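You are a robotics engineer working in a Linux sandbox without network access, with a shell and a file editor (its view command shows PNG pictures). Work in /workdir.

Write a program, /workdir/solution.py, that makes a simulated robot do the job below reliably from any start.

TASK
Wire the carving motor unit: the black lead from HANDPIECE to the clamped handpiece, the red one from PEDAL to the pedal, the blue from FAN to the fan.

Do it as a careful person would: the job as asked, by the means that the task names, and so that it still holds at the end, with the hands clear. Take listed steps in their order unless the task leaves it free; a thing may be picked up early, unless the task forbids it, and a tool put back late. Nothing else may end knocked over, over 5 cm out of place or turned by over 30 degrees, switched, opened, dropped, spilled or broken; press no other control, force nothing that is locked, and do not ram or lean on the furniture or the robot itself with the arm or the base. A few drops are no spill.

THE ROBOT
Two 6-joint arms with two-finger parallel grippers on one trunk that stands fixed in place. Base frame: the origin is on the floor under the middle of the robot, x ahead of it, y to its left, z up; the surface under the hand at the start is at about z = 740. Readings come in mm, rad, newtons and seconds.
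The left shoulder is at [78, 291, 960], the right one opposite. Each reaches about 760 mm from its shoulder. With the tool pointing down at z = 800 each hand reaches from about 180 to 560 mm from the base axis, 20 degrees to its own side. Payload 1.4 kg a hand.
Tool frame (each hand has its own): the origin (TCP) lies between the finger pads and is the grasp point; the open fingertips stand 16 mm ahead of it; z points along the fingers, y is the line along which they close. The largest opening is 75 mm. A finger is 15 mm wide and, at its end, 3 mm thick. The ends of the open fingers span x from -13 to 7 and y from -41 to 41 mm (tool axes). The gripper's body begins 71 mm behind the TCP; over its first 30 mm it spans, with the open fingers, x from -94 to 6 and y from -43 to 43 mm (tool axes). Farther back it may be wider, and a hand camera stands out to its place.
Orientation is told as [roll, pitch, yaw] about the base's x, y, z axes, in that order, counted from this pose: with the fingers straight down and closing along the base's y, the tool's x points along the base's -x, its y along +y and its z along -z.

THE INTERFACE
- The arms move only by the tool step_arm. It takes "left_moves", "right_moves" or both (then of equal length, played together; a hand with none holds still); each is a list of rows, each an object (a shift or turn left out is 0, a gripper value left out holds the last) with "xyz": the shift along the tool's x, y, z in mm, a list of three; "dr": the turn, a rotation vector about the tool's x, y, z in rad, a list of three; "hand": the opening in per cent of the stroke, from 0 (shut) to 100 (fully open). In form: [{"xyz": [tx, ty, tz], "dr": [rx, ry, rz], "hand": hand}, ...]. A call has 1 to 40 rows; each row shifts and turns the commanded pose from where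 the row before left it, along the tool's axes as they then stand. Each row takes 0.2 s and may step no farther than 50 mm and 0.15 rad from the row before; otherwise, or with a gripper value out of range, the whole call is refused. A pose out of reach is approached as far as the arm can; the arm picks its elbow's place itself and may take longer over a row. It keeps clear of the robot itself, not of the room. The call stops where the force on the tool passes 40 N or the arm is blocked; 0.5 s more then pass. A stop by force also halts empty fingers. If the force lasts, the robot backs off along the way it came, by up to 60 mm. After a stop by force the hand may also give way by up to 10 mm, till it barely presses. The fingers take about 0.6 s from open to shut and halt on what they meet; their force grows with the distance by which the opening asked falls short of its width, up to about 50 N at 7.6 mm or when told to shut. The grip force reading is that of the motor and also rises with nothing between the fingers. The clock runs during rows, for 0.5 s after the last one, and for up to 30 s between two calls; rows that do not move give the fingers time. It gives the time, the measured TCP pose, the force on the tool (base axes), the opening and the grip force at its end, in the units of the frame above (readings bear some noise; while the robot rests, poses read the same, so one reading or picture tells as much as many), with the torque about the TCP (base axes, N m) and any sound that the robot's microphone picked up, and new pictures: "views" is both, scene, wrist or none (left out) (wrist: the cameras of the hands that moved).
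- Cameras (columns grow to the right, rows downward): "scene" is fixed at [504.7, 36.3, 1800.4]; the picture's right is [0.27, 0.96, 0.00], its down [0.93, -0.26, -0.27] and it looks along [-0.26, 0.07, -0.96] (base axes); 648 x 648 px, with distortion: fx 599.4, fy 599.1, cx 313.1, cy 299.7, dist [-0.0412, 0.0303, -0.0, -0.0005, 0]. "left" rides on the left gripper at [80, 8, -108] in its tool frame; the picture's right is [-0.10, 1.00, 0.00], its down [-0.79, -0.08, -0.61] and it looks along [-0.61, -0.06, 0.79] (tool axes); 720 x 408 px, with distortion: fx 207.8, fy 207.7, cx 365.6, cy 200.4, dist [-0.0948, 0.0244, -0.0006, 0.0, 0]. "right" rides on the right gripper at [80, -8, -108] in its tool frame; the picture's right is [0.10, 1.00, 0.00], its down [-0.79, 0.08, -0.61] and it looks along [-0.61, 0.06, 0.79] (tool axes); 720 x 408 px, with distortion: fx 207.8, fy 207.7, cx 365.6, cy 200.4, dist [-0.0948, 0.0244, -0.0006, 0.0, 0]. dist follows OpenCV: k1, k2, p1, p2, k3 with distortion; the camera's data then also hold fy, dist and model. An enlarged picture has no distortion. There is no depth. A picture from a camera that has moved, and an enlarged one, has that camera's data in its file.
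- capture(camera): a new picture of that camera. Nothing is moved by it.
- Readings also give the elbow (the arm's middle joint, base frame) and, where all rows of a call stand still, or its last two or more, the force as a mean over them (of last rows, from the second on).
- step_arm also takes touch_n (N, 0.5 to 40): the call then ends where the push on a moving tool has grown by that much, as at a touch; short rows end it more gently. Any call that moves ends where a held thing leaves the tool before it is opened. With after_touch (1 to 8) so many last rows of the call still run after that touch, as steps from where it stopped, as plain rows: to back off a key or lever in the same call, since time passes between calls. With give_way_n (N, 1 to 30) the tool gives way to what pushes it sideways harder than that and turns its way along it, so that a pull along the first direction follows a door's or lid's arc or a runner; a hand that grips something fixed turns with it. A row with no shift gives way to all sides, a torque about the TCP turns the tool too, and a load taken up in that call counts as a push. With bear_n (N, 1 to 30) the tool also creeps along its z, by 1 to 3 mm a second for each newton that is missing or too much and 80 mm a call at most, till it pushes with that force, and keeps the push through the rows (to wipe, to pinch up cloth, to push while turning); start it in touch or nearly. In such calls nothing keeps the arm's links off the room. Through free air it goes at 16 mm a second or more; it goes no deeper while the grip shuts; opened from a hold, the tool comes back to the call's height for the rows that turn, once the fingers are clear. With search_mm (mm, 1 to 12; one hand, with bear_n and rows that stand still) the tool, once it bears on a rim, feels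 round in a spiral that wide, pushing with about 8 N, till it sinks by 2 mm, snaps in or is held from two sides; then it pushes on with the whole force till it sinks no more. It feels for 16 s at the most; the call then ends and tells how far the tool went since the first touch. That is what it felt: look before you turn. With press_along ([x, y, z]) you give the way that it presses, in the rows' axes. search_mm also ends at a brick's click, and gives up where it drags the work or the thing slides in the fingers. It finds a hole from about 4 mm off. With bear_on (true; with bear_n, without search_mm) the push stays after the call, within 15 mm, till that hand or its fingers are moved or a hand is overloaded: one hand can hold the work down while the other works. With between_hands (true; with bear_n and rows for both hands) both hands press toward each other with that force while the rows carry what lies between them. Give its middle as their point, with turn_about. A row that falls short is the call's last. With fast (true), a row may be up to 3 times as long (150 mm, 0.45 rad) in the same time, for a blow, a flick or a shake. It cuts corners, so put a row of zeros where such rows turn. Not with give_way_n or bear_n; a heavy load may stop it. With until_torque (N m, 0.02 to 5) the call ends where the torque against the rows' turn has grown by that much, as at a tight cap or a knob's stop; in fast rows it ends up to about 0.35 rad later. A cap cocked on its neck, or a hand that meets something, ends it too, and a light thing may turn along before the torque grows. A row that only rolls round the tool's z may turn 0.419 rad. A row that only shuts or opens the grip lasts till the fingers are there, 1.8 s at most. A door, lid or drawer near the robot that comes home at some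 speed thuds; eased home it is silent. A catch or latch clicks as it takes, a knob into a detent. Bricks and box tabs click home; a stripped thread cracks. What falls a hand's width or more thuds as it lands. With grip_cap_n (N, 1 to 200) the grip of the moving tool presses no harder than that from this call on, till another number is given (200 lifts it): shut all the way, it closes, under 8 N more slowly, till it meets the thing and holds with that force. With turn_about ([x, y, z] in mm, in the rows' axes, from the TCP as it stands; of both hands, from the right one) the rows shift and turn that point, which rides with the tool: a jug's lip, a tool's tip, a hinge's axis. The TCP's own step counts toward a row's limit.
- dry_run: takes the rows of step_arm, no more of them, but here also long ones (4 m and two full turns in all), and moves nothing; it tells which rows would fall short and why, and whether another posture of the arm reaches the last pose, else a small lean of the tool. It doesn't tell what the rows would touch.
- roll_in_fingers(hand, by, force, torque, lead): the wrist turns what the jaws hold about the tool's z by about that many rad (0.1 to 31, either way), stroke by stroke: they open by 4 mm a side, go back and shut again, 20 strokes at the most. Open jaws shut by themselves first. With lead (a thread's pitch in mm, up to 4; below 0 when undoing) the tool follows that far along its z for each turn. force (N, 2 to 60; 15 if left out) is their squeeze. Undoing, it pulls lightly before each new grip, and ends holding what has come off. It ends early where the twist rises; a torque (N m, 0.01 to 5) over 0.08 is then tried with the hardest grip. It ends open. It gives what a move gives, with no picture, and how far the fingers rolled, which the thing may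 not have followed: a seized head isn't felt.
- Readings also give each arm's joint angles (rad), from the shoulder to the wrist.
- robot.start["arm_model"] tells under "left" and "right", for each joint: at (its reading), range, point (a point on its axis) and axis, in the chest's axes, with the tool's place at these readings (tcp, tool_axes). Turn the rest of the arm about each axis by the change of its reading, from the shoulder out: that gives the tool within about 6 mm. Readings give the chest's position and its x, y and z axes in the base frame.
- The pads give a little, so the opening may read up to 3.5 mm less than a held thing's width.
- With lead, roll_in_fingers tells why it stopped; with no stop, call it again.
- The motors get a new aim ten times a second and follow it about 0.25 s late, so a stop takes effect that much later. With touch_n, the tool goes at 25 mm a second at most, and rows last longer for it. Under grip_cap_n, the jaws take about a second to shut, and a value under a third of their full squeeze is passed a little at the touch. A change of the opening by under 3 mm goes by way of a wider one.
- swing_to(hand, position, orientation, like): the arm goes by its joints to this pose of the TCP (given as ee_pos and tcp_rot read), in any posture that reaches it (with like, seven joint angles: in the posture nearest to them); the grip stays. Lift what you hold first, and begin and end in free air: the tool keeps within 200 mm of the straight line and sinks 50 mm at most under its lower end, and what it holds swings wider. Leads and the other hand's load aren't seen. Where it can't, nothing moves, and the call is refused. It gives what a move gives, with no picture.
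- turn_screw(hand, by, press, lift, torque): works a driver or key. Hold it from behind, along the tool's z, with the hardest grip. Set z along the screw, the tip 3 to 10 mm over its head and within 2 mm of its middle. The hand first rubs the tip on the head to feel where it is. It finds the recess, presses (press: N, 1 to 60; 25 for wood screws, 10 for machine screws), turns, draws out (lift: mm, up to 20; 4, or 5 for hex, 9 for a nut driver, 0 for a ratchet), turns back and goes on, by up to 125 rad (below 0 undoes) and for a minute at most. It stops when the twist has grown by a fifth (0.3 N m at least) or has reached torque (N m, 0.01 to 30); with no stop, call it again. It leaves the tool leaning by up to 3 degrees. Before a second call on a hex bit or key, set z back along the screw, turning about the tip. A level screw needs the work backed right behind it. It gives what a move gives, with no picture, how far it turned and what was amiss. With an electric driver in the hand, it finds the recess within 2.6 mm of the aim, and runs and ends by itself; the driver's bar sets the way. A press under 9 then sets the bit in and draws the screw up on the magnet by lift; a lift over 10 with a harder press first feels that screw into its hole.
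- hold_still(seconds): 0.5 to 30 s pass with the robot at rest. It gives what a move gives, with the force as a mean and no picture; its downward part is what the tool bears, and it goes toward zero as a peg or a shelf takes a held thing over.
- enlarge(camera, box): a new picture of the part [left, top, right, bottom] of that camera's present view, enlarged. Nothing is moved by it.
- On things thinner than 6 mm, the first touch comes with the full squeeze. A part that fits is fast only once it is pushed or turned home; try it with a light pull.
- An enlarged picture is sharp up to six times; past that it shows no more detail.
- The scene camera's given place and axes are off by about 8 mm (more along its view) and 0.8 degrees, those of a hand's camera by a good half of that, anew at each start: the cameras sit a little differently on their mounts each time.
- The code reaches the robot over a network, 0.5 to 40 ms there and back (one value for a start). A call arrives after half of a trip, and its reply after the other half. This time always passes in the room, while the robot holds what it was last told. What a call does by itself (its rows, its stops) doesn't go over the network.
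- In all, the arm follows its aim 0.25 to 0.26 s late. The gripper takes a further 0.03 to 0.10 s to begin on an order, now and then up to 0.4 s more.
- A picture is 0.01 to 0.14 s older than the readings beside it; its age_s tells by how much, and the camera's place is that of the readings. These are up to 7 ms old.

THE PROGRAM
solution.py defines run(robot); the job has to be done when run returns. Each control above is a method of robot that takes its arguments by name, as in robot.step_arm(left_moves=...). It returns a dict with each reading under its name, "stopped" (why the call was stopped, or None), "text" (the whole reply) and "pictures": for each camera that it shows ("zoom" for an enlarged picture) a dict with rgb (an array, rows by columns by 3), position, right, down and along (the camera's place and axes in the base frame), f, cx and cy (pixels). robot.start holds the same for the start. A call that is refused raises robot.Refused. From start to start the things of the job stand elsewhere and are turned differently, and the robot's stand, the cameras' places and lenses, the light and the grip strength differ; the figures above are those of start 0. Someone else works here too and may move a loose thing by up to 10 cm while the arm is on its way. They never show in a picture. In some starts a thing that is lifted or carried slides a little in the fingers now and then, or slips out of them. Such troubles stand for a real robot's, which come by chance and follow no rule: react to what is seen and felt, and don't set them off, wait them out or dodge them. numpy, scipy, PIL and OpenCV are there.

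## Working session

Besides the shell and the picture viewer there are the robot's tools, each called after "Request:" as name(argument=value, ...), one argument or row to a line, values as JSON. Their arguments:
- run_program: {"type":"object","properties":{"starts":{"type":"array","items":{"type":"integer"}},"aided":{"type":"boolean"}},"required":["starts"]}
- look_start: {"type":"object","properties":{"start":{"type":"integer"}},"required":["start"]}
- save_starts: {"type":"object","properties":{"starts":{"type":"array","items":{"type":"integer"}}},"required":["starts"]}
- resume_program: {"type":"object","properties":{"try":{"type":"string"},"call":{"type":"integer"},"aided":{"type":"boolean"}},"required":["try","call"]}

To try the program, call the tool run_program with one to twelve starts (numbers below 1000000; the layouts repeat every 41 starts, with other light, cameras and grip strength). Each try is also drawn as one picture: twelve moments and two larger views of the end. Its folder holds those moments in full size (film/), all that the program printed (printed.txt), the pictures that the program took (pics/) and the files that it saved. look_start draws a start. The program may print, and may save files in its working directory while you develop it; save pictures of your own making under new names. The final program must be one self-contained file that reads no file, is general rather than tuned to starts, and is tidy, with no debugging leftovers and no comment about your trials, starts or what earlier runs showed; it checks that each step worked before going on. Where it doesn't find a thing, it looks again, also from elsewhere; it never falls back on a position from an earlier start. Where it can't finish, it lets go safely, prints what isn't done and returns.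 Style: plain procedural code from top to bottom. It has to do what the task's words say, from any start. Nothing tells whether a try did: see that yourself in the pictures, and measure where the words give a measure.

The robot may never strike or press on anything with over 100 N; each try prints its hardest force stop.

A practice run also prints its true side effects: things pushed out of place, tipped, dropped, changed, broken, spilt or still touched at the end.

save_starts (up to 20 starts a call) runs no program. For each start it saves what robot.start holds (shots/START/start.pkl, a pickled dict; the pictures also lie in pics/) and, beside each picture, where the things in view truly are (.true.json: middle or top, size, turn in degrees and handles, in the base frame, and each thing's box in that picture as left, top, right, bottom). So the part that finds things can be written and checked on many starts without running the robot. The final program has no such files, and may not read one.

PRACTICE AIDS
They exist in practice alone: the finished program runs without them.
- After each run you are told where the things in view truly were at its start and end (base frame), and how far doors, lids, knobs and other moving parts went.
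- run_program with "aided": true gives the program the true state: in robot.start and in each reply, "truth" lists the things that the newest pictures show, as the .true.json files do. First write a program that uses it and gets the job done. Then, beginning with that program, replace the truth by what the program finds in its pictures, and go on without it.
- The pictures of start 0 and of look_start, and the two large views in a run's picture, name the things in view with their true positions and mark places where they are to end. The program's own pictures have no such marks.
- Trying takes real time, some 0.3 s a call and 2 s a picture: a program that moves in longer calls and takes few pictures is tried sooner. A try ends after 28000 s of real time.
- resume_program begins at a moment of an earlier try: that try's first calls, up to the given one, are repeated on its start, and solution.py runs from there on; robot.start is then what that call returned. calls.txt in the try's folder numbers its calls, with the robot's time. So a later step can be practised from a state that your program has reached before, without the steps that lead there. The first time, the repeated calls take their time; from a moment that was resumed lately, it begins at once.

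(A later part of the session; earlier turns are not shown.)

Request:
run_program(
  starts=[1],
  aided=true,
)

```text
start 1: the program ran to its end; ended at 7 s after 10 calls; force stops 0; side effects: none; picture: runs/002_start1/film.png
truly, at the start (base frame, mm): red lead middle [409.0, -129.0, 743.0]; red plug middle [429.0, 100.0, 747.0], turned -1.0 degrees; red plug middle [389.0, -358.0, 747.0], turned 16.0 degrees; blue lead middle [359.0, -17.0, 744.0]; blue plug middle [348.0, 211.0, 747.0], turned -39.0 degrees; blue plug middle [361.0, -246.0, 747.0], turned -105.0 degrees; black lead middle [355.0, 42.0, 743.0]; black plug middle [414.0, 263.0, 747.0], turned -90.0 degrees; black plug middle [296.0, -180.0, 747.0], turned -77.0 degrees; gold ball burr middle [325.0, 445.0, 770.0], turned -90.0 degrees; blue taper burr middle [325.0, 485.0, 771.0], turned -90.0 degrees; collet spindle middle [325.0, 525.0, 789.0], turned -90.0 degrees; burr block middle [325.0, 485.0, 750.0], turned -90.0 degrees; ribbed lock ring middle [170.0, 450.0, 755.0], turned -90.0 degrees; nose tip middle [200.0, 525.0, 745.0], turned -90.0 degrees; clamped handpiece middle [504.0, -250.0, 772.0], turned -90.0 degrees
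truly, at the end (base frame, mm): red lead middle [409.0, -129.0, 743.0]; red plug middle [429.0, 100.0, 747.0], turned -1.0 degrees; red plug middle [389.0, -358.0, 747.0], turned 16.0 degrees; blue lead middle [359.0, -17.0, 744.0]; blue plug middle [348.0, 211.0, 747.0], turned -39.0 degrees; blue plug middle [361.0, -246.0, 747.0], turned -105.0 degrees; black lead middle [355.0, 42.0, 743.0]; black plug middle [414.0, 263.0, 747.0], turned -90.0 degrees; black plug middle [296.0, -180.0, 747.0], turned -77.0 degrees; dust fan middle [529.0, 220.0, 837.0], turned -90.0 degrees; speed pedal middle [516.0, -390.0, 765.0], turned -90.0 degrees; clamped handpiece middle [504.0, -250.0, 772.0], turned -90.0 degrees; gold ball burr middle [325.0, 445.0, 770.0], turned -90.0 degrees; blue taper burr middle [325.0, 485.0, 771.0], turned -90.0 degrees; burr block middle [325.0, 485.0, 750.0], turned -90.0 degrees; carving motor unit middle [521.0, -40.0, 800.0], turned -90.0 degrees
3.0, 747.0], [360.0, -223.0, 747.0], [347.0, 188.0, 747.0]], 'top_z': 747.0}, {'name': 'blue plug', 'centre': [348.0, 211.0, 747.0], 'size': [15.0, 15.0, 50.0], 'yaw': -39.0, 'tilt': 90, 'foot_top_z': [740.0, 755.0]}, {'name': 'blue plug', 'centre': [361.0, -246.0, 747.0], 'size': [15.0, 15.0, 50.0], 'yaw': -105.0, 'tilt': 90, 'foot_top_z': [740.0, 755.0]}, {'name': 'black lead', 'centre': [355.0, 42.0, 743.0], 'corners': [[302.0, -158.0, 747.0], [302.0, -158.0, 747.0], [408.0, 241.0, 747.0], [408.0, 241.0, 747.0]], 'top_z': 747.0}, {'name': 'black plug', 'centre': [414.0, 263.0, 747.0], 'size': [15.0, 15.0, 50.0], 'yaw': -90.0, 'tilt': 90, 'foot_top_z': [740.0, 755.0]}, {'name': 'black plug', 'centre': [296.0, -180.0, 747.0], 'size': [15.0, 15.0, 50.0], 'yaw': -77.0, 'tilt': 90, 'foot_top_z': [740.0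, 755.0]}, {'name': 'dust fan', 'centre': [529.0, 220.0, 837.0], 'size': [150.0, 110.0, 194.0], 'yaw': -90.0, 'tilt': 0, 'foot_top_z': [740.0, 934.0]}, {'name': 'gold ball burr', 'centre': [325.0, 445.0, 770.0], 'size': [10.0, 10.0, 52.0], 'yaw': -90.0, 'tilt': 0, 'foot_top_z': [744.0, 796.0]}, {'name': 'blue taper burr', 'centre': [325.0, 485.0, 771.0], 'size': [8.0, 8.0, 54.0], 'yaw': -90.0, 'tilt': 0, 'foot_top_z': [744.0, 798.0]}, {'name': 'burr block', 'centre': [325.0, 485.0, 750.0], 'size': [116.0, 44.0, 20.0], 'yaw': -90.0, 'tilt': 0, 'foot_top_z': [740.0, 760.0]}, {'name': 'clamped handpiece', 'centre': [504.0, -250.0, 772.0], 'size': [75.0, 159.0, 65.0], 'yaw': -90.0, 'tilt': 0, 'foot_top_z': [740.0, 805.0]}, {'name': 'carving motor unit', 'centre': [521.0, -40.0, 800.0], 'size': [230.0, 125.0, 120.0], 'yaw': -90.0, 'tilt': 0, 'foot_top_z': [740.0, 860.0]}, {'name': 'collet spindle', 'centre': [325.0, 525.0, 789.0], 'size': [13.0, 13.0, 77.0], 'yaw': -90.0, 'tilt': 0, 'foot_top_z': [751.0, 828.0]}]
right [380. -40. 830.] err [-3.5  2.9  4.6] [0.22 1.31 1.25] None [-0.1, -1.1, 1.8] [0.785, 0.41, 0.0, 1.979, 0.298, 1.962, 0.674] 4.1
{'position': array([251.4, -47. , 878.3]), 'right': array([-0.1001,  0.9938, -0.0477]), 'down': array([0.3064, 0.0765, 0.9488]), 'along': array([ 0.9466,  0.0803, -0.3122]), 'f': 430.6, 'cx': 373.2, 'cy': 320.1, 'age_s': 0.082} (411, 720, 3)
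right [ 380. -320.  830.] err [-1.9 -2.4 -5.3] [-0.21  1.32 -2.74] None [2.8, 0.4, -1.3] [-0.072, 0.075, 0.0, 2.498, -0.019, 1.56, -0.023] 6.1
right [ 380. -320.  830.] err [-2.3  0.2 -5.3] [ 0.01  1.08 -0.69] None [1.6, -0.6, -1.1] [-0.073, 0.072, 0.0, 2.503, -0.024, 1.536, -0.051] 7.3
```

```bash
cd /workdir; ls runs/002_start1 runs/002_start1/pics; cut -c1-400 runs/002_start1/printed.txt; cat runs/002_start1/calls.txt
```

```text
runs/002_start1:
calls.txt
film
film.png
pics
printed.txt
solution.py

runs/002_start1/pics:
000_left.json
000_left.png
000_right.json
000_right.png
000_scene.json
000_scene.png
001_zoom.json
001_zoom.png
002_zoom.json
002_zoom.png
003_left.json
003_left.png
004_right.json
004_right.png
004_scene.json
004_scene.png
005_zoom.json
005_zoom.png
006_zoom.json
006_zoom.png
007_right.json
007_right.png
007_scene.json
007_scene.png
008_zoom.json
008_zoom.png
009_right.json
009_right.png
009_scene.json
009_scene.png
010_zoom.json
010_zoom.png
['Refused', 'start']
2.93 times; it has an f, cx and cy of its own
{'position': array([ 229.5, -852.2, 1242.9]), 'right': array([ 0.9927, -0.1203,  0.    ]), 'down': array([-0.0555, -0.4579, -0.8873]), 'along': array([ 0.1067,  0.8808, -0.4613]), 'f': 2385.1, 'cx': 97.4, 'cy': 705.5, 'age_s': 0.102} (648, 648, 3)
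{'position': array([ 229.5, -852.2, 1242.9]), 'right': array([ 0.9927, -0.1203,  0.    ]), 'down': array([-0.0555, -0.4579, -0.8873]), 'along': array([ 0.1067,  0.8808, -0.4613]), 'f': 3483.6, 'cx': -329.7, 'cy': -687.7, 'age_s': 0.099} (648, 648, 3)
left [380. 220. 830.] err [-11.5   0.7  -2.5] [ 0.3   3.2  -1.85] None [-0.7, 0.5, 1.4] [0.295, 0.089, 0.0, 2.449, 0.066, 1.712, 0.223] 2.0
time: 2.0
left_ee_pos: [368.5, 220.7, 827.5]
left_tcp_rot: [0.005, -0.555, -0.035]
left_contact_force: [-0.7, 0.5, 1.4]
left_ft_torque: [0.06, 0.04, -0.06]
left_finger_gap: 74.9
left_grasp_force: 0.0
left_joint angles: [0.295, 0.089, 0.0, 2.449, 0.066, 1.712, 0.223]
left_elbow: [101.0, 286.9, 1222.9]
right_ee_pos: [317.1, -234.2, 1002.4]
right_tcp_rot: [0.007, 0.002, 0.007]
right_contact_force: [1.1, -0.8, -0.6]
right_ft_torque: [-0.01, -0.01, -0.01]
right_finger_gap: 74.9
right_grasp_force: 0.1
right_joint angles: [0.211, 0.141, 0.0, 1.587, 1.415, 1.564, 0.206]
right_elbow: [116.0, -288.0, 1221.1]
left joints allow a turn about the tool's z of: [2.443, -1.745]
chest position: [0.1, 0.0, 960.0]
chest axes: [[1.0, 0.0, 0.0], [0.0, 1.0, 0.0], [0.0, 0.0, 1.0]]
[{'name': 'red lead', 'centre': [409.0, -129.0, 743.0], 'corners': [[391.0, -335.0, 747.0], [391.0, -335.0, 747.0], [427.0, 77.0, 747.0], [427.0, 77.0, 747.0]], 'top_z': 747.0}, {'name': 'red plug', 'centre': [429.0, 100.0, 747.0], 'size': [15.0, 15.0, 50.0], 'yaw': -1.0, 'tilt': 90, 'foot_top_z': [740.0, 755.0]}, {'name': 'red plug', 'centre': [389.0, -358.0, 747.0], 'size': [15.0, 15.0, 50.0], '
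right [380. -40. 830.] err [-3.5  2.9  4.6] [0.22 1.31 1.25] None [-0.1, -1.1, 1.8] [0.785, 0.41, 0.0, 1.979, 0.298, 1.962, 0.674] 4.1
{'position': array([251.4, -47. , 878.3]), 'right': array([-0.1001,  0.9938, -0.0477]), 'down': array([0.3064, 0.0765, 0.9488]), 'along': array([ 0.9466,  0.0803, -0.3122]), 'f': 430.6, 'cx': 373.2, 'cy': 320.1, 'age_s': 0.082} (411, 720, 3)
right [ 380. -320.  830.] err [-1.9 -2.4 -5.3] [-0.21  1.32 -2.74] None [2.8, 0.4, -1.3] [-0.072, 0.075, 0.0, 2.498, -0.019, 1.56, -0.023] 6.1
right [ 380. -320.  830.] err [-2.3  0.2 -5.3] [ 0.01  1.08 -0.69] None [1.6, -0.6, -1.1] [-0.073, 0.072, 0.0, 2.503, -0.024, 1.536, -0.051] 7.3
1 0.1 s enlarge
2 0.1 s enlarge
3 2.0 s step_arm
4 4.1 s step_arm
5 4.1 s enlarge
6 4.2 s enlarge
7 6.1 s step_arm
8 6.1 s enlarge
9 7.3 s step_arm
10 7.3 s enlarge
```

```bash
cd /workdir; cat > mont.py <<'EOF'
import sys
from PIL import Image, ImageDraw
def mont(out,files,cols=2,scale=1.0):
    ims=[Image.open(f).convert('RGB') for f in files]
    ims=[i.resize((int(i.width*scale),int(i.height*scale)),Image.LANCZOS) if scale!=1 else i for i in ims]
    w=max(i.width for i in ims)
    rows=[ims[k:k+cols] for k in range(0,len(ims),cols)]
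    H=sum(max(i.height for i in r) for r in rows)
    M=Image.new('RGB',(w*min(cols,len(ims)),H));y=0;n=0
    d=ImageDraw.Draw(M)
    for r in rows:
        for k,i in enumerate(r):
            M.paste(i,(k*w,y)); d.text((k*w+3,y+3),files[n].replace('runs/','').replace('/pics',''),fill=(255,255,0)); n+=1
        y+=max(i.height for i in r)
    M.save(out)
if __name__=='__main__':
    mont('/workdir/tmp/m.png',sys.argv[3:],int(sys.argv[1]),float(sys.argv[2]))
EOF
cd runs/002_start1/pics; python3 /workdir/mont.py 2 1 001_zoom.png 002_zoom.png 003_left.png 004_right.png 005_zoom.png 006_zoom.png 009_right.png 010_zoom.png
```

```text
(no output)
```

View /workdir/tmp/m.png

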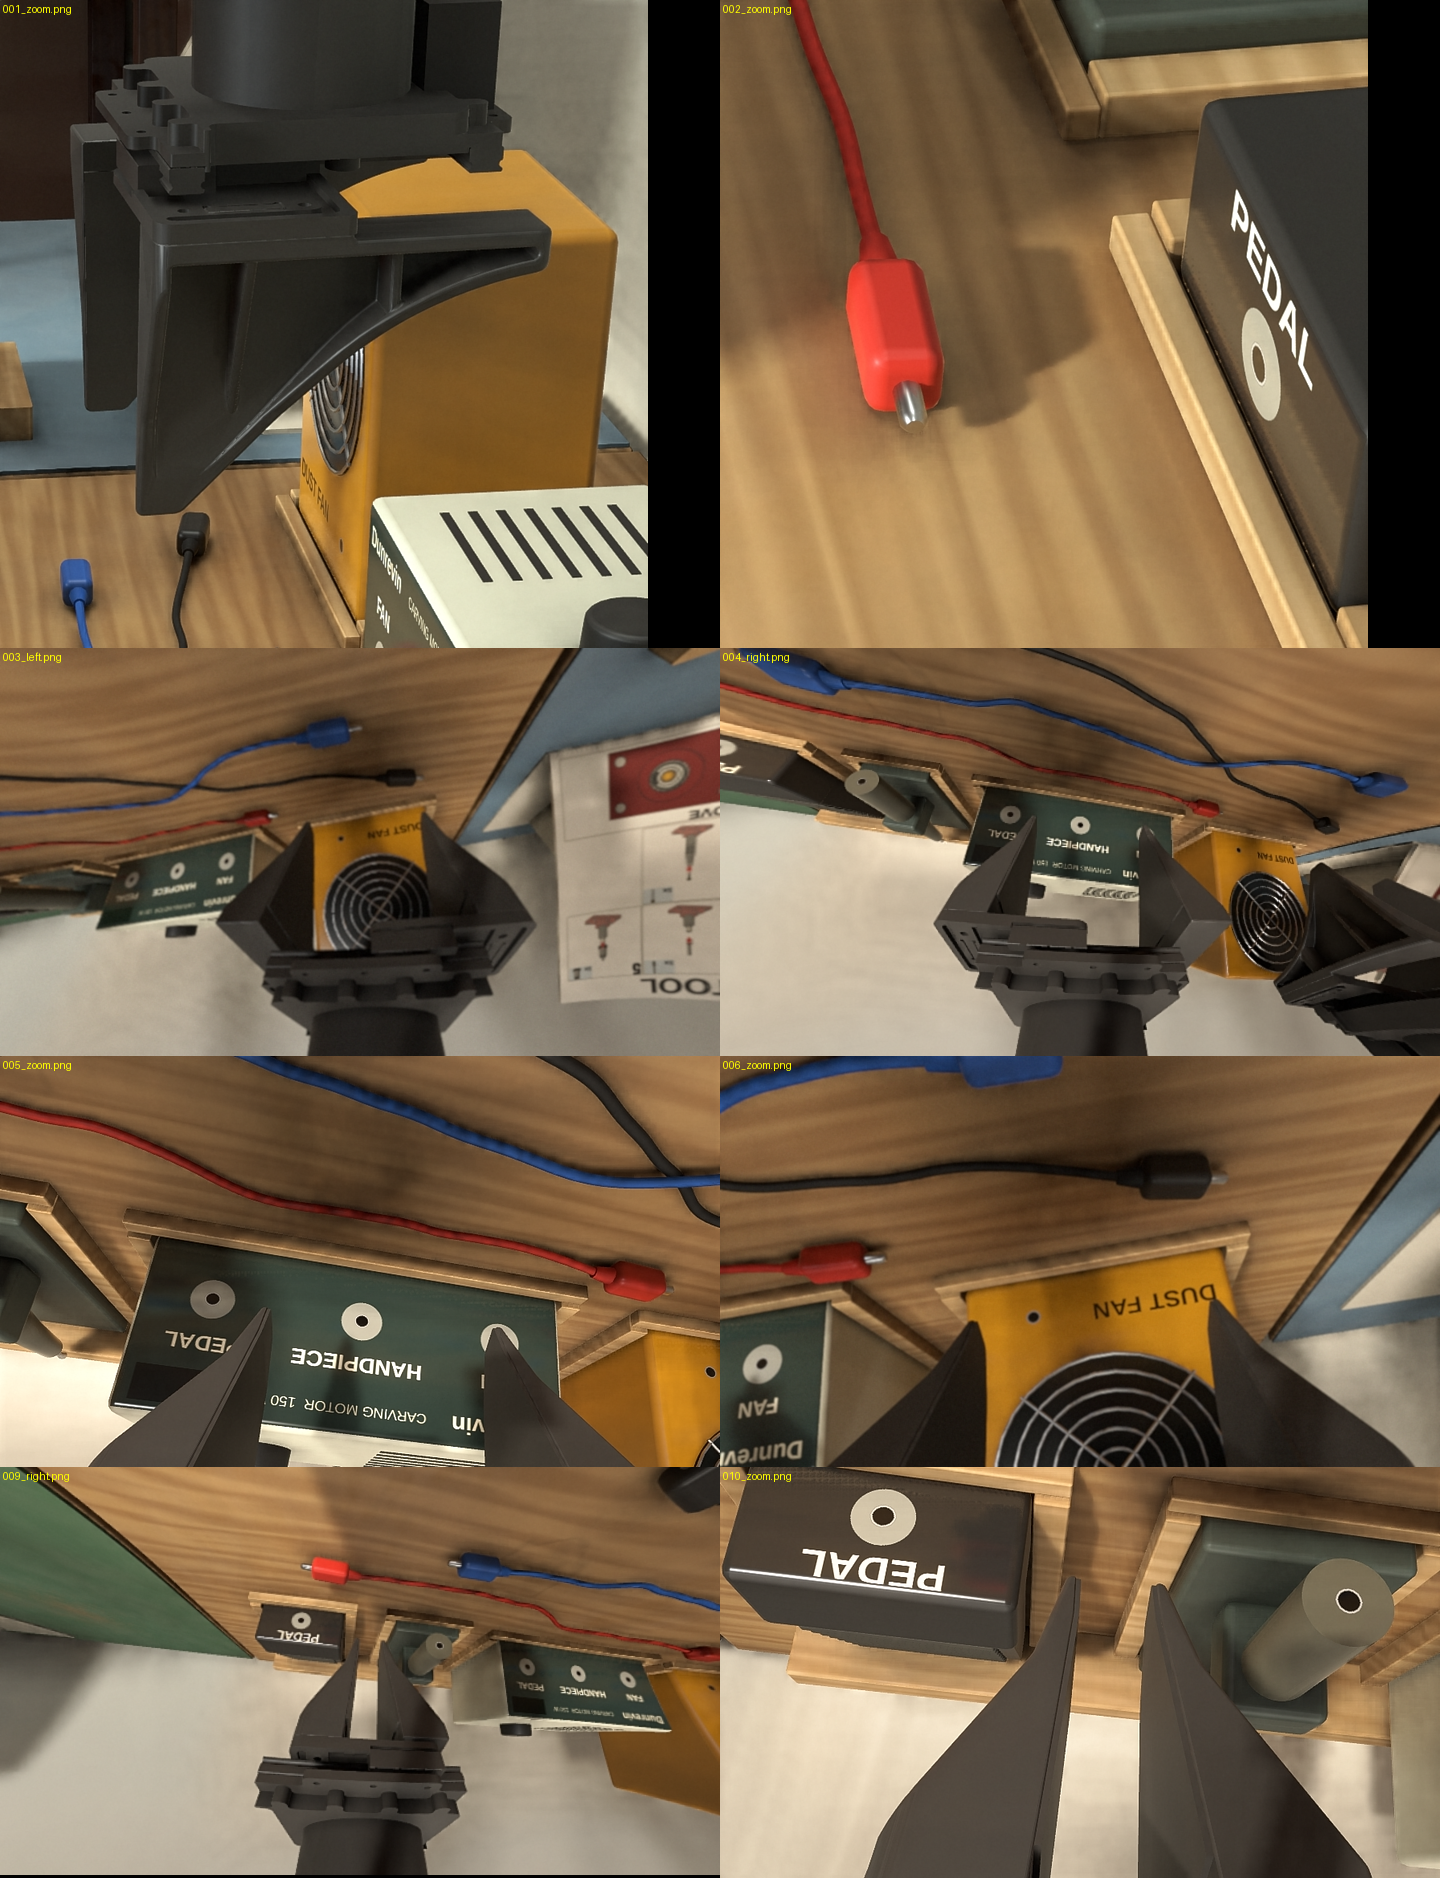

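```bash
cd /workdir; cat > lib.py <<'EOF'
import numpy as np, pickle, cv2
from scipy.spatial.transform import Rotation as Rot
from scipy.optimize import least_squares
R0=np.diag([-1.,1,-1])
def rv2m(v): return cv2.Rodrigues(np.asarray(v,float))[0]
def m2rv(R): return Rot.from_matrix(R).as_rotvec()
def pose(r,h):
    return np.array(r[h+'_ee_pos']), Rot.from_euler('xyz',r[h+'_tcp_rot']).as_matrix()@R0
def ori(pitch,yaw=0,roll=0):
    return Rot.from_euler('yxz',[-pitch,roll,yaw],degrees=True).as_matrix()@R0
def fk(m,q,chest=(0,0,960.),full=False):
    R=np.eye(3);t=np.array(chest,float);P=[];A=[]
    for i in range(7):
        a=np.array(m['axis'][i]);p=np.array(m['point'][i])
        P.append(R@p+t);A.append(R@a)
        if i==2: continue
        Q=rv2m(a/np.linalg.norm(a)*(q[i]-m['at'][i]))
        t=t+R@(p-Q@p);R=R@Q
    p=R@np.array(m['tcp'])+t;T=R@np.array(m['tool_axes']).T
    return (p,T,np.array(P),np.array(A)) if full else (p,T)
J6=[0,1,3,4,5,6]
def jac(m,q):
    p,T,P,A=fk(m,q,full=True)
    return np.vstack([np.cross(A,p-P).T,A.T])[:,J6],p,T
def ik(m,p,R,q0=None):
    q=np.array(m['at'] if q0 is None else q0,float)
    lo,hi=np.array(m['range']).T
    for it in range(60):
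        J,pp,T=jac(m,q)
        e=np.r_[(p-pp)/200,m2rv(R@T.T)]
        if np.linalg.norm(e)<1e-5:break
        J[:3]/=200
        d=np.linalg.solve(J.T@J+1e-4*np.eye(6),J.T@e)
        q[J6]+=d*min(1,0.4/np.abs(d).max());q=np.clip(q,lo,hi)
    return q,np.linalg.norm(e),np.minimum(q-lo,hi-q)[J6].min()
def rows(p0,Ra,p1,Rb,step=40,hand=None,turn=0.14):
    rv=m2rv(Ra.T@Rb)
    n=int(max(1,np.ceil(np.linalg.norm(p1-p0)/step),np.ceil(np.linalg.norm(rv)/turn)))
    out=[];R=Ra
    for i in range(n):
        d={'xyz':(R.T@(p1-p0)/n).tolist(),'dr':(rv/n).tolist()}
        if hand is not None:d['hand']=hand
        out.append(d);R=R@rv2m(rv/n)
    return out
EOF
cat > t1.py <<'EOF'
from lib import *
np.set_printoptions(precision=2,suppress=True,linewidth=200)
s=pickle.load(open('shots/1/start.pkl','rb'))
M=s['arm_model']
p,T=fk(M['left'],[0.295, 0.089, 0.0, 2.449, 0.066, 1.712, 0.223]);print(p,Rot.from_matrix(T@R0).as_euler('xyz'))
for pitch in (30,42):
 for yaw in (0,90,-90,120,-120):
  print('left pitch',pitch,'yaw',yaw)
  for x in (260,340,420,520,580):
    print(x,' '.join('%5s'%('%.2f'%mg if e<1e-3 else '--') for y in range(-400,601,100) for q,e,mg in [ik(M['left'],np.array([x,y,758.]),ori(pitch,yaw))]))
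EOF
python3 t1.py
```

```text
[368.24 220.77 827.11] [ 0.01 -0.55 -0.03]
left pitch 30 yaw 0
260    --    --  0.61  0.91  0.92  0.51  0.20  0.07  0.20  0.51  0.92
340    --    --  0.26  1.03  1.10  0.73  0.48  0.38  0.48  0.73  1.10
420    --    --    --  0.93  1.18  1.02  0.80  0.73  0.80  1.02  1.18
520    --    --    --    --  1.01  1.20  1.28  1.21  1.28  1.21  1.01
580    --    --    --    --  0.51  1.01  1.13  1.16  1.13  1.01  0.51
left pitch 30 yaw 90
260    --    --    --    --    --    --    --  0.23  0.38  0.51  0.80
340    --    --    --    --    --    --    --  0.30  0.71  0.83  1.08
420    --    --    --    --    --    --  0.05  0.35  0.66  0.95  1.12
520    --    --    --    --    --    --  0.14  0.38  0.63  0.82  0.75
580    --    --    --    --    --    --    --  0.27  0.45  0.43    --
left pitch 30 yaw -90
260    --    --  1.08  1.19  0.80  0.51  0.38  0.23    --    --    --
340    --    --  0.91  1.22  1.08  0.83  0.71  0.31    --    --    --
420    --    --    --  1.01  1.12  0.95  0.66  0.35  0.05    --    --
520    --    --    --    --  0.75  0.82  0.63  0.38  0.14    --    --
580    --    --    --    --    --  0.43  0.45  0.27    --    --    --
left pitch 30 yaw 120
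260    --    --    --    --    --    --    --    --  0.20  0.61  0.88
340    --    --    --    --    --    --    --    --  0.12  0.45  0.71
420    --    --    --    --    --    --    --    --  0.07  0.34  0.58
520    --    --    --    --    --    --    --    --  0.04  0.26    --
580    --    --    --    --    --    --    --    --    --    --    --
left pitch 30 yaw -120
260    --    --  0.88  1.05  0.88  0.61  0.20    --    --    --    --
340    --    --  0.39  0.89  0.71  0.45  0.12    --    --    --    --
420    --    --    --  0.54  0.58  0.34  0.07    --    --    --    --
520    --    --    --    --    --  0.26  0.04    --    --    --    --
580    --    --    --    --    --    --    --    --    --    --    --
left pitch 42 yaw 0
260    --    --  0.75  0.84  0.82  0.40  0.04    --  0.04  0.40  0.82
340    --    --  0.77  0.90  0.95  0.57  0.30  0.19  0.30  0.57  0.95
420    --    --    --  0.96  1.03  0.83  0.60  0.52  0.60  0.83  1.03
520    --    --    --  0.80  1.11  1.22  1.04  0.97  1.04  1.22  1.11
580    --    --    --    --  0.93  1.12  1.22  1.25  1.22  1.12  0.93
left pitch 42 yaw 90
260    --    --    --    --    --    --    --  0.00  0.37  0.40  0.63
340    --    --    --    --    --    --    --  0.13  0.59  0.73  0.92
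420    --    --    --    --    --    --    --  0.20  0.57  0.85  0.93
520    --    --    --    --    --    --  0.01  0.26  0.55  0.83  0.89
580    --    --    --    --    --    --    --  0.02  0.46  0.62    --
left pitch 42 yaw -90
260    --  0.81  1.18  0.98  0.63  0.40  0.37  0.00    --    --    --
340    --    --  1.04  1.08  0.92  0.73  0.59  0.13    --    --    --
420    --    --  0.81  1.01  0.93  0.85  0.57  0.20    --    --    --
520    --    --    --  0.57  0.89  0.83  0.55  0.26  0.01    --    --
580    --    --    --    --    --  0.62  0.46  0.02    --    --    --
left pitch 42 yaw 120
260    --    --    --    --    --    --    --    --    --  0.46  0.81
340    --    --    --    --    --    --    --    --    --  0.31  0.63
420    --    --    --    --    --    --    --    --    --  0.22  0.49
520    --    --    --    --    --    --    --    --    --  0.03    --
580    --    --    --    --    --    --    --    --    --    --    --
left pitch 42 yaw -120
260    --    --  0.93  0.88  0.81  0.46    --    --    --    --    --
340    --    --  0.81  0.84  0.63  0.31    --    --    --    --    --
420    --    --    --  0.64  0.49  0.22    --    --    --    --    --
520    --    --    --    --    --  0.03    --    --    --    --    --
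580    --    --    --    --    --    --    --    --    --    --    --
```

```bash
cd /workdir; cat > exp_head.py <<'EOF'
LOG=[]
cmd={}
np.set_printoptions(precision=2,suppress=True,linewidth=200)
def log(tag,r,**k):
    LOG.append(dict(tag=tag,r={a:b for a,b in r.items()},cmd=dict(cmd),**k)); return r
def save(): pickle.dump(LOG,open('log.pkl','wb'))
def show(h,r,t=''):
    p,R=cmd[h];q,Q=pose(r,h)
    print(t,h,r['time'],q,'err',q-p,np.degrees(m2rv(Q@R.T)),r['stopped'],'F',r[h+'_contact_force'],'gap',r[h+'_finger_gap'],r[h+'_grasp_force'])
def go(robot,h,p,R,hand=None,step=40,**k):
    p=np.array(p,float)
    r=robot.step_arm(**{h+'_moves':rows(*cmd[h],p,R,hand=hand,step=step)},**k)
    cmd[h]=(p,R);show(h,r)
    return log('go',r,h=h)
EOF
cat > exp.py <<'EOF'
def run(robot):
    r=log('start',robot.start)
    for h in('left','right'): cmd[h]=pose(r,h)
    M=r['arm_model']
    rng=np.random.default_rng(1)
    for h,s in(('left',1),('right',-1)): go(robot,h,[330,s*520,1020],ori(0))
    log('scene',robot.capture(camera='scene'))
    for h,s in(('left',1),('right',-1)):
        P=[(330,400,1000,0,0),(330,300,960,0,0),(320,200,950,0,0),(330,100,940,10,0),(330,0,920,10,-20),(340,0,880,20,-45),(340,0,850,30,-70),(350,0,820,42,-90),(350,-80,820,42,-90),(350,-80,790,42,-90),(350,60,790,42,-90),(350,160,800,42,-90),(360,160,810,42,-60),(370,160,810,42,-30),(370,160,810,42,0),(370,80,810,42,0),(370,0,810,42,0),(370,0,790,42,0),(370,100,790,42,0),(370,200,790,42,0),(370,280,800,42,0),(370,360,800,42,0),(370,380,810,42,30),(350,400,810,42,60),(350,400,810,42,85),(350,400,860,20,60),(340,400,900,10,30),(330,400,1000,0,0)]
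        for k,(x,y,z,a,w) in enumerate(P):
            go(robot,h,[x,s*y,z],ori(a,s*w),hand=40)
            if k in(3,7,15,17):
                for t in(0.5,0.5,1,2,4): show(h,log('hold',robot.hold_still(seconds=t),h=h),'  hold')
            else: robot.hold_still(seconds=1)
            r=robot.step_arm(**{h+'_moves':[{}]},views='wrist');log('pic',r,h=h)
        go(robot,h,[330,s*520,1020],ori(0))
    print(robot.capture(camera='left').keys())
    save()
EOF
cat lib.py exp_head.py exp.py > solution.py
```

```text
(no output)
```

Request:
run_program(
  starts=[0],
  aided=true,
)

```text
start 0: the program ran to its end; ended at 275 s after 206 calls; force stops 0; side effects: none; picture: runs/003_start0/film.png
truly, at the start (base frame, mm): red lead middle [308.0, -14.0, 743.0]; red plug middle [330.0, 215.0, 747.0], turned -1.0 degrees; red plug middle [287.0, -243.0, 747.0], turned 16.0 degrees; blue lead middle [368.0, 225.0, 743.0]; blue plug middle [312.0, 448.0, 747.0], turned 104.0 degrees; blue plug middle [425.0, 2.0, 748.0], turned -75.0 degrees; black lead middle [406.0, -18.0, 743.0]; black plug middle [420.0, 211.0, 747.0], turned 97.0 degrees; black plug middle [395.0, -248.0, 747.0], turned 79.0 degrees; carving motor unit middle [521.0, 110.0, 800.0], turned -90.0 degrees; clamped handpiece middle [504.0, -100.0, 772.0], turned -90.0 degrees; dust fan middle [529.0, 370.0, 837.0], turned -90.0 degrees; speed pedal middle [516.0, -240.0, 765.0], turned -90.0 degrees
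truly, at the end (base frame, mm): red lead middle [308.0, -14.0, 743.0]; red plug middle [330.0, 215.0, 747.0], turned 4.0 degrees; red plug middle [287.0, -243.0, 747.0], turned 22.0 degrees; blue lead middle [368.0, 225.0, 743.0]; blue plug middle [312.0, 448.0, 747.0], turned 104.0 degrees; blue plug middle [425.0, 2.0, 748.0], turned -75.0 degrees; black lead middle [406.0, -18.0, 743.0]; black plug middle [420.0, 211.0, 747.0], turned 97.0 degrees; black plug middle [395.0, -248.0, 747.0], turned 79.0 degrees; gold ball burr middle [325.0, 595.0, 770.0], turned -90.0 degrees; blue taper burr middle [325.0, 635.0, 771.0], turned -90.0 degrees; pierced panel middle [360.0, -650.0, 794.0], turned 0.0 degrees; collet spindle middle [325.0, 675.0, 789.0], turned -90.0 degrees; pierced panel middle [360.0, -680.0, 794.0], turned 0.0 degrees; dust fan middle [529.0, 370.0, 837.0], turned -90.0 degrees; burr block middle [325.0, 635.0, 750.0], turned -90.0 degrees
.7, -2.5, 1.6] gap 30.3 0.1
  hold right 214.8 [364.7 -47.2 806.5] err [-5.3 32.8 -3.5] [ 0.47 -0.28  0.94] None F [-1.6, -2.6, 1.0] gap 30.3 0.0
  hold right 217.4 [364.8 -47.1 806.5] err [-5.2 32.9 -3.5] [ 0.43 -0.4   0.9 ] None F [-1.7, -2.1, 1.1] gap 30.3 0.0
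  hold right 221.9 [364.5 -47.  806.4] err [-5.5 33.  -3.6] [ 0.43 -0.28  0.9 ] None F [-1.3, -2.3, 0.4] gap 30.3 0.0
 right 223.6 [366.7  42.2 816.7] err [-3.3 42.2  6.7] [ 2.27 -1.1   1.58] None F [-1.4, -2.8, 0.6] gap 30.3 0.1
 right 226.6 [363.   34.2 793.5] err [-7.  34.2  3.5] [-0.13  0.4   0.8 ] None F [1.0, 0.9, 1.3] gap 30.3 0.1
  hold right 227.6 [364.3  35.9 794. ] err [-5.7 35.9  4. ] [0.3  0.12 0.78] None F [-0.7, -1.2, 1.3] gap 30.3 0.1
  hold right 228.6 [364.3  35.8 793.9] err [-5.7 35.8  3.9] [0.3  0.12 0.78] None F [-0.2, -0.3, 0.9] gap 30.3 0.1
  hold right 230.2 [364.2  35.7 793.8] err [-5.8 35.7  3.8] [0.21 0.06 0.71] None F [-0.6, -0.5, 1.8] gap 30.3 0.0
  hold right 232.7 [364.2  35.6 793.6] err [-5.8 35.6  3.6] [0.21 0.06 0.71] None F [-0.4, -1.5, 0.6] gap 30.3 0.0
  hold right 237.2 [364.3  35.4 793.3] err [-5.7 35.4  3.3] [0.21 0.06 0.71] None F [-0.6, 0.2, 1.4] gap 30.3 0.0
 right 239.1 [361.7 -72.7 779.5] err [ -8.3  27.3 -10.5] [-2.14  0.68 -1.39] None F [1.2, 1.8, -1.8] gap 30.3 0.1
 right 242.5 [ 359.6 -175.2  782. ] err [-10.4  24.8  -8. ] [-1.63  1.1  -1.96] None F [2.2, 1.2, -2.8] gap 30.3 0.1
 right 245.9 [ 364.6 -252.5  793.8] err [-5.4 27.5 -6.2] [-0.89  0.81 -1.89] None F [3.0, 1.7, -1.9] gap 30.3 0.1
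 right 249.1 [ 364.9 -333.4  792. ] err [-5.1 26.6 -8. ] [-0.58  0.93 -2.54] None F [2.4, -0.9, -1.0] gap 30.3 0.2
 right 252.7 [ 364.  -347.   802.4] err [-6.  33.  -7.6] [0.01 0.19 2.31] None F [0.0, -1.5, -2.6] gap 30.3 0.1
 right 256.3 [ 347.8 -366.9  807.4] err [-2.2 33.1 -2.6] [ 0.26 -0.88  2.19] None F [-2.8, -1.3, 0.7] gap 30.3 0.1
 right 260.1 [ 344.  -367.6  807. ] err [-6.  32.4 -3. ] [ 0.63 -0.54  1.02] None F [-3.2, -1.4, 0.7] gap 30.3 0.1
 right 263.9 [ 344.1 -371.5  851. ] err [-5.9 28.5 -9. ] [-1.76 -0.13 -1.88] None F [0.4, 0.7, -3.0] gap 30.3 0.1
 right 267.5 [ 335.8 -368.7  891.2] err [-4.2 31.3 -8.8] [-1.05 -0.54 -2.03] None F [-1.0, 1.0, -1.8] gap 30.3 0.0
 right 271.1 [ 330.7 -369.2  997.3] err [ 0.7 30.8 -2.7] [-1.43 -2.38 -2.55] None F [-3.9, 0.7, -1.1] gap 30.3 0.1
 right 274.7 [ 323.4 -486.9 1015.7] err [-6.6 33.1 -4.3] [-1.5  -0.78 -1.33] None F [-4.8, 1.5, -2.9] gap 30.3 0.0
dict_keys(['stopped', 'text', 'taken', 'truth', 'pictures'])
```

```bash
cd /workdir; ls runs/*; head -70 runs/003_start0/printed.txt | cut -c1-150
```

```text
runs/002_start1:
calls.txt
film
film.png
pics
printed.txt
solution.py

runs/003_start0:
calls.txt
film
film.png
log.pkl
pics
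printed.txt
solution.py
 left 2.6 [ 323.4  494.6 1017.3] err [ -6.6 -25.4  -2.7] [ 0.98 -0.79  0.87] None F [-4.3, -2.1, -2.6] gap 75.0 0.2
 right 5.5 [ 321.4 -489.1 1019.3] err [-8.6 30.9 -0.7] [-0.92 -0.4  -0.69] None F [-2.0, 1.7, -2.0] gap 75.0 0.1
 left 6.9 [325.5 381.5 994.6] err [ -4.5 -18.5  -5.4] [-0.27  1.21 -1.37] None F [5.1, 1.1, 1.8] gap 30.3 0.0
 left 10.3 [325.5 278.9 955.9] err [ -4.5 -21.1  -4.1] [-0.21  0.92 -1.89] None F [3.0, 1.1, 1.3] gap 30.3 0.0
 left 13.7 [311.7 180.9 946.3] err [ -8.3 -19.1  -3.7] [-0.28  0.12 -1.78] None F [-1.6, 0.6, -0.5] gap 30.3 0.1
 left 17.1 [316.6  84.  936. ] err [-13.4 -16.   -4. ] [-0.09  1.29 -1.62] None F [-4.2, 3.0, -1.3] gap 30.3 0.1
  hold left 18.1 [318.3  83.5 935.9] err [-11.7 -16.5  -4.1] [ 0.23  0.72 -0.65] None F [-3.2, 3.9, -0.9] gap 30.3 0.1
  hold left 19.2 [318.4  83.4 936. ] err [-11.6 -16.6  -4. ] [ 0.23  0.72 -0.65] None F [-3.4, 2.7, -0.3] gap 30.3 0.0
  hold left 20.7 [318.6  83.3 936.1] err [-11.4 -16.7  -3.9] [ 0.12  0.72 -0.67] None F [-3.7, 2.2, -1.1] gap 30.3 0.0
  hold left 23.2 [318.8  83.2 936.2] err [-11.2 -16.8  -3.8] [ 0.12  0.6  -0.67] None F [-2.5, 2.8, -0.9] gap 30.3 0.0
  hold left 27.7 [319.2  83.1 936.6] err [-10.8 -16.9  -3.4] [ 0.12  0.6  -0.67] None F [-2.5, 2.4, -0.4] gap 30.3 0.1
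 left 29.6 [329.1 -20.4 920.5] err [ -0.9 -20.4   0.5] [-0.76 -1.34  1.55] None F [-2.8, 4.7, -1.9] gap 30.3 0.1
 left 33.4 [336.7 -18.  869.4] err [ -3.3 -18.  -10.6] [1.55 0.73 1.2 ] None F [2.3, -3.9, -1.1] gap 30.3 0.2
 left 37.0 [331.4 -16.8 836.4] err [ -8.6 -16.8 -13.6] [2.66 1.62 1.98] None F [3.3, -3.9, -0.6] gap 30.3 0.0
 left 40.5 [347.8 -20.7 822. ] err [ -2.2 -20.7   2. ] [ 1.33 -0.27  2.66] None F [0.9, -0.6, 1.2] gap 30.3 0.0
  hold left 41.5 [347.1 -25.  823.9] err [ -2.9 -25.    3.9] [-0.11 -0.81  0.66] None F [0.5, -0.1, 1.3] gap 30.3 0.0
  hold left 42.5 [347.1 -24.9 823.8] err [ -2.9 -24.9   3.8] [-0.11 -0.81  0.72] None F [-0.6, -0.4, 1.6] gap 30.3 0.1
  hold left 44.0 [347.1 -24.7 823.6] err [ -2.9 -24.7   3.6] [-0.11 -0.72  0.64] None F [-0.4, -0.3, 1.1] gap 30.3 0.1
  hold left 46.5 [347.1 -24.5 823.3] err [ -2.9 -24.5   3.3] [ 0.   -0.77  0.68] None F [0.4, -0.1, 2.0] gap 30.3 0.0
  hold left 51.1 [347.  -24.  822.8] err [ -3.  -24.    2.8] [ 0.   -0.68  0.72] None F [-0.8, 0.3, 1.3] gap 30.3 0.0
 left 52.8 [ 346.4 -107.8  827.2] err [ -3.6 -27.8   7.2] [-2.23 -1.82 -1.63] None F [-3.0, 3.0, 0.6] gap 30.3 0.0
 left 55.8 [ 341.6 -102.2  791. ] err [ -8.4 -22.2   1. ] [ 0.63  0.47 -0.95] None F [1.1, 0.4, 0.7] gap 30.3 0.1
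 left 59.4 [346.8  38.4 777.6] err [ -3.2 -21.6 -12.4] [1.75 1.12 1.62] None F [2.6, -1.1, -2.6] gap 30.3 0.1
 left 62.8 [352.1 139.8 792.1] err [  2.1 -20.2  -7.9] [ 1.21 -0.11  1.71] None F [3.7, -1.5, -0.8] gap 30.3 0.1
 left 66.4 [352.2 139.1 802.2] err [ -7.8 -20.9  -7.8] [ 0.4   1.16 -2.31] None F [2.9, -0.5, -2.0] gap 30.3 0.1
 left 70.0 [362.7 137.8 801.1] err [ -7.3 -22.2  -8.9] [ 0.83  1.11 -2.6 ] None F [2.7, -0.4, -2.0] gap 30.3 0.1
 left 73.6 [368.7 133.8 811.1] err [ -1.3 -26.2   1.1] [-0.78 -1.3  -2.47] None F [-2.0, 2.2, 0.6] gap 30.3 0.1
 left 76.8 [370.4  52.3 816.4] err [  0.4 -27.7   6.4] [-1.77 -1.31 -1.75] None F [-1.7, 2.0, 0.2] gap 30.3 0.1
  hold left 77.8 [367.2  57.8 813.1] err [ -2.8 -22.2   3.1] [-0.68 -0.57 -0.73] None F [-2.3, 2.3, 1.5] gap 30.3 0.0
  hold left 78.9 [367.2  57.8 813.1] err [ -2.8 -22.2   3.1] [-0.68 -0.57 -0.73] None F [-1.6, 1.9, 0.5] gap 30.3 0.1
  hold left 80.4 [367.3  57.7 813.1] err [ -2.7 -22.3   3.1] [-0.68 -0.57 -0.62] None F [-1.7, 2.2, 1.1] gap 30.3 0.0
  hold left 82.9 [367.4  57.6 813.2] err [ -2.6 -22.4   3.2] [-0.68 -0.57 -0.62] None F [-2.2, 1.0, 0.9] gap 30.3 0.0
  hold left 87.4 [367.6  57.5 813.2] err [ -2.4 -22.5   3.2] [-0.72 -0.57 -0.66] None F [-1.2, 2.5, -0.1] gap 30.3 0.0
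 left 89.1 [367.9 -27.9 815. ] err [ -2.1 -27.9   5. ] [-2.06 -1.04 -1.38] None F [-1.5, 3.4, 1.1] gap 30.3 0.0
 left 92.1 [361.9 -19.1 789. ] err [ -8.1 -19.1  -1. ] [ 0.82  0.8  -0.54] None F [-0.2, 1.2, 0.5] gap 30.3 0.1
  hold left 93.2 [363.2 -21.4 789.9] err [ -6.8 -21.4  -0.1] [ 0.3   0.4  -0.53] None F [-1.1, 0.9, 1.3] gap 30.3 0.1
  hold left 94.2 [363.2 -21.4 789.9] err [ -6.8 -21.4  -0.1] [ 0.3   0.4  -0.53] None F [-0.3, 1.6, 1.7] gap 30.3 0.0
  hold left 95.7 [363.3 -21.4 789.8] err [ -6.7 -21.4  -0.2] [ 0.3   0.4  -0.53] None F [0.3, 1.2, 0.6] gap 30.3 0.2
  hold left 98.2 [363.3 -21.4 789.7] err [ -6.7 -21.4  -0.3] [ 0.3   0.4  -0.53] None F [-0.4, 1.5, 1.3] gap 30.3 0.1
  hold left 102.8 [363.3 -21.4 789.6] err [ -6.7 -21.4  -0.4] [ 0.3   0.4  -0.53] None F [-0.6, 0.7, 2.4] gap 30.3 0.1
 left 104.7 [362.2  85.4 779.6] err [ -7.8 -14.6 -10.4] [1.93 0.97 1.59] None F [1.7, -1.9, -2.0] gap 30.3 0.0
 left 108.0 [359.7 184.6 780.6] err [-10.3 -15.4  -9.4] [1.37 1.39 2.13] None F [2.0, -0.7, -3.0] gap 30.3 0.2
 left 111.5 [365.7 262.7 796.5] err [ -4.3 -17.3  -3.5] [0.46 0.52 2.14] None F [1.6, -1.4, -1.3] gap 30.3 0.1
 left 114.7 [359.4 342.4 792.2] err [-10.6 -17.6  -7.8] [0.27 1.21 2.84] None F [0.7, -0.8, 0.5] gap 30.3 0.0
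 left 118.3 [363.7 356.5 801.3] err [ -6.3 -23.5  -8.7] [ 0.07  0.23 -2.46] None F [-0.5, 1.5, -2.5] gap 30.3 0.1
 left 121.9 [349.2 377.1 809. ] err [ -0.8 -22.9  -1. ] [-0.32 -1.1  -2.1 ] None F [-3.2, 1.5, 0.9] gap 30.3 0.0
 left 125.5 [349.7 377.2 807.6] err [ -0.3 -22.8  -2.4] [-0.68 -1.05 -1.71] None F [-2.1, 1.3, 0.3] gap 30.3 0.1
 left 129.3 [348.1 381.2 850.6] err [ -1.9 -18.8  -9.4] [ 1.4  -0.53  2.19] None F [-0.2, -0.7, -2.5] gap 30.3 0.0
 left 132.9 [340.3 379.2 890.5] err [  0.3 -20.8  -9.5] [ 1.11 -0.97  2.06] None F [-1.1, -1.4, -1.1] gap 30.3 0.0
 left 136.5 [331.7 380.6 995.2] err [  1.7 -19.4  -4.8] [ 1.38 -2.78  2.55] None F [-3.3, -0.6, -1.8] gap 30.3 0.0
 left 140.1 [ 326.1  497.4 1017.8] err [ -3.9 -22.6  -2.2] [ 1.39 -1.07  1.39] None F [-4.0, -2.1, -3.4] gap 30.3 0.1
 right 141.4 [ 323.9 -372.   995.9] err [-6.1 28.  -4.1] [0.16 0.98 1.49] None F [3.7, -0.9, 2.1] gap 30.3 0.1
 right 144.8 [ 324.  -270.3  954.9] err [-6.  29.7 -5.1] [0.16 0.8  1.72] None F [2.4, 0.7, 1.1] gap 30.3 0.0
 right 148.3 [ 307.6 -172.7  944. ] err [-12.4  27.3  -6. ] [-0.13  0.8   1.61] None F [-4.1, -1.3, -0.3] gap 30.3 0.0
 right 151.7 [317.6 -75.9 934.8] err [-12.4  24.1  -5.2] [0.27 1.29 1.36] None F [-3.6, -2.5, -3.1] gap 30.3 0.0
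  hold right 152.7 [320.1 -75.5 935.5] err [-9.9 24.5 -4.5] [-0.    0.6   0.52] None F [-4.0, -2.9, -0.4] gap 30.3 0.0
  hold right 153.7 [320.2 -75.4 935.6] err [-9.8 24.6 -4.4] [-0.    0.49  0.52] None F [-3.1, -3.6, -1.2] gap 30.3 0.0
  hold right 155.2 [320.3 -75.3 935.6] err [-9.7 24.7 -4.4] [-0.    0.49  0.52] None F [-3.2, -2.2, -1.7] gap 30.3 0.0
  hold right 157.8 [320.5 -75.1 935.7] err [-9.5 24.9 -4.3] [0.11 0.49 0.54] None F [-4.0, -3.1, -0.8] gap 30.3 0.2
  hold right 162.3 [320.8 -74.9 936. ] err [-9.2 25.1 -4. ] [0.11 0.43 0.54] None F [-2.6, -2.8, -0.9] gap 30.3 0.0
 right 164.2 [328.1  30.6 918.4] err [-1.9 30.6 -1.6] [ 0.85 -1.25 -1.3 ] None F [-1.9, -4.0, -2.7] gap 30.3 0.0
 right 167.8 [332.5  23.6 865.8] err [ -7.5  23.6 -14.2] [-2.78  1.39 -2.32] None F [2.9, 3.6, -0.6] gap 30.3 0.0
 right 171.4 [331.2  25.2 836.3] err [ -8.8  25.2 -13.7] [-2.74  1.44 -2.03] None F [2.3, 4.1, -1.9] gap 30.3 0.1
 right 174.8 [349.3  31.2 824.5] err [-0.7 31.2  4.5] [-1.1  -0.67 -2.6 ] None F [-0.9, 0.0, 2.4] gap 30.3 0.1
  hold right 175.8 [348.7  35.  825.9] err [-1.3 35.   5.9] [ 0.11 -1.19 -0.83] None F [-0.5, 1.0, 2.5] gap 30.3 0.0
  hold right 176.8 [348.7  34.9 825.7] err [-1.3 34.9  5.7] [-0.   -1.11 -0.81] None F [-0.5, 0.7, 2.0] gap 30.3 0.0
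  hold right 178.4 [348.6  34.8 825.5] err [-1.4 34.8  5.5] [-0.   -1.11 -0.81] None F [0.3, 0.0, 1.5] gap 30.3 0.0
  hold right 180.9 [348.5  34.5 825.5] err [-1.5 34.5  5.5] [-0.   -1.11 -0.87] None F [-0.7, 0.6, 2.3] gap 30.3 0.0
  hold right 185.4 [348.2  34.2 825. ] err [-1.8 34.2  5. ] [-0.   -1.02 -0.85] None F [-0.2, 0.8, 1.7] gap 30.3 0.0
 right 187.1 [347.2 118.4 830.4] err [-2.8 38.4 10.4] [ 2.29 -1.9   1.32] None F [-3.3, -2.6, 1.3] gap 30.3 0.1
```

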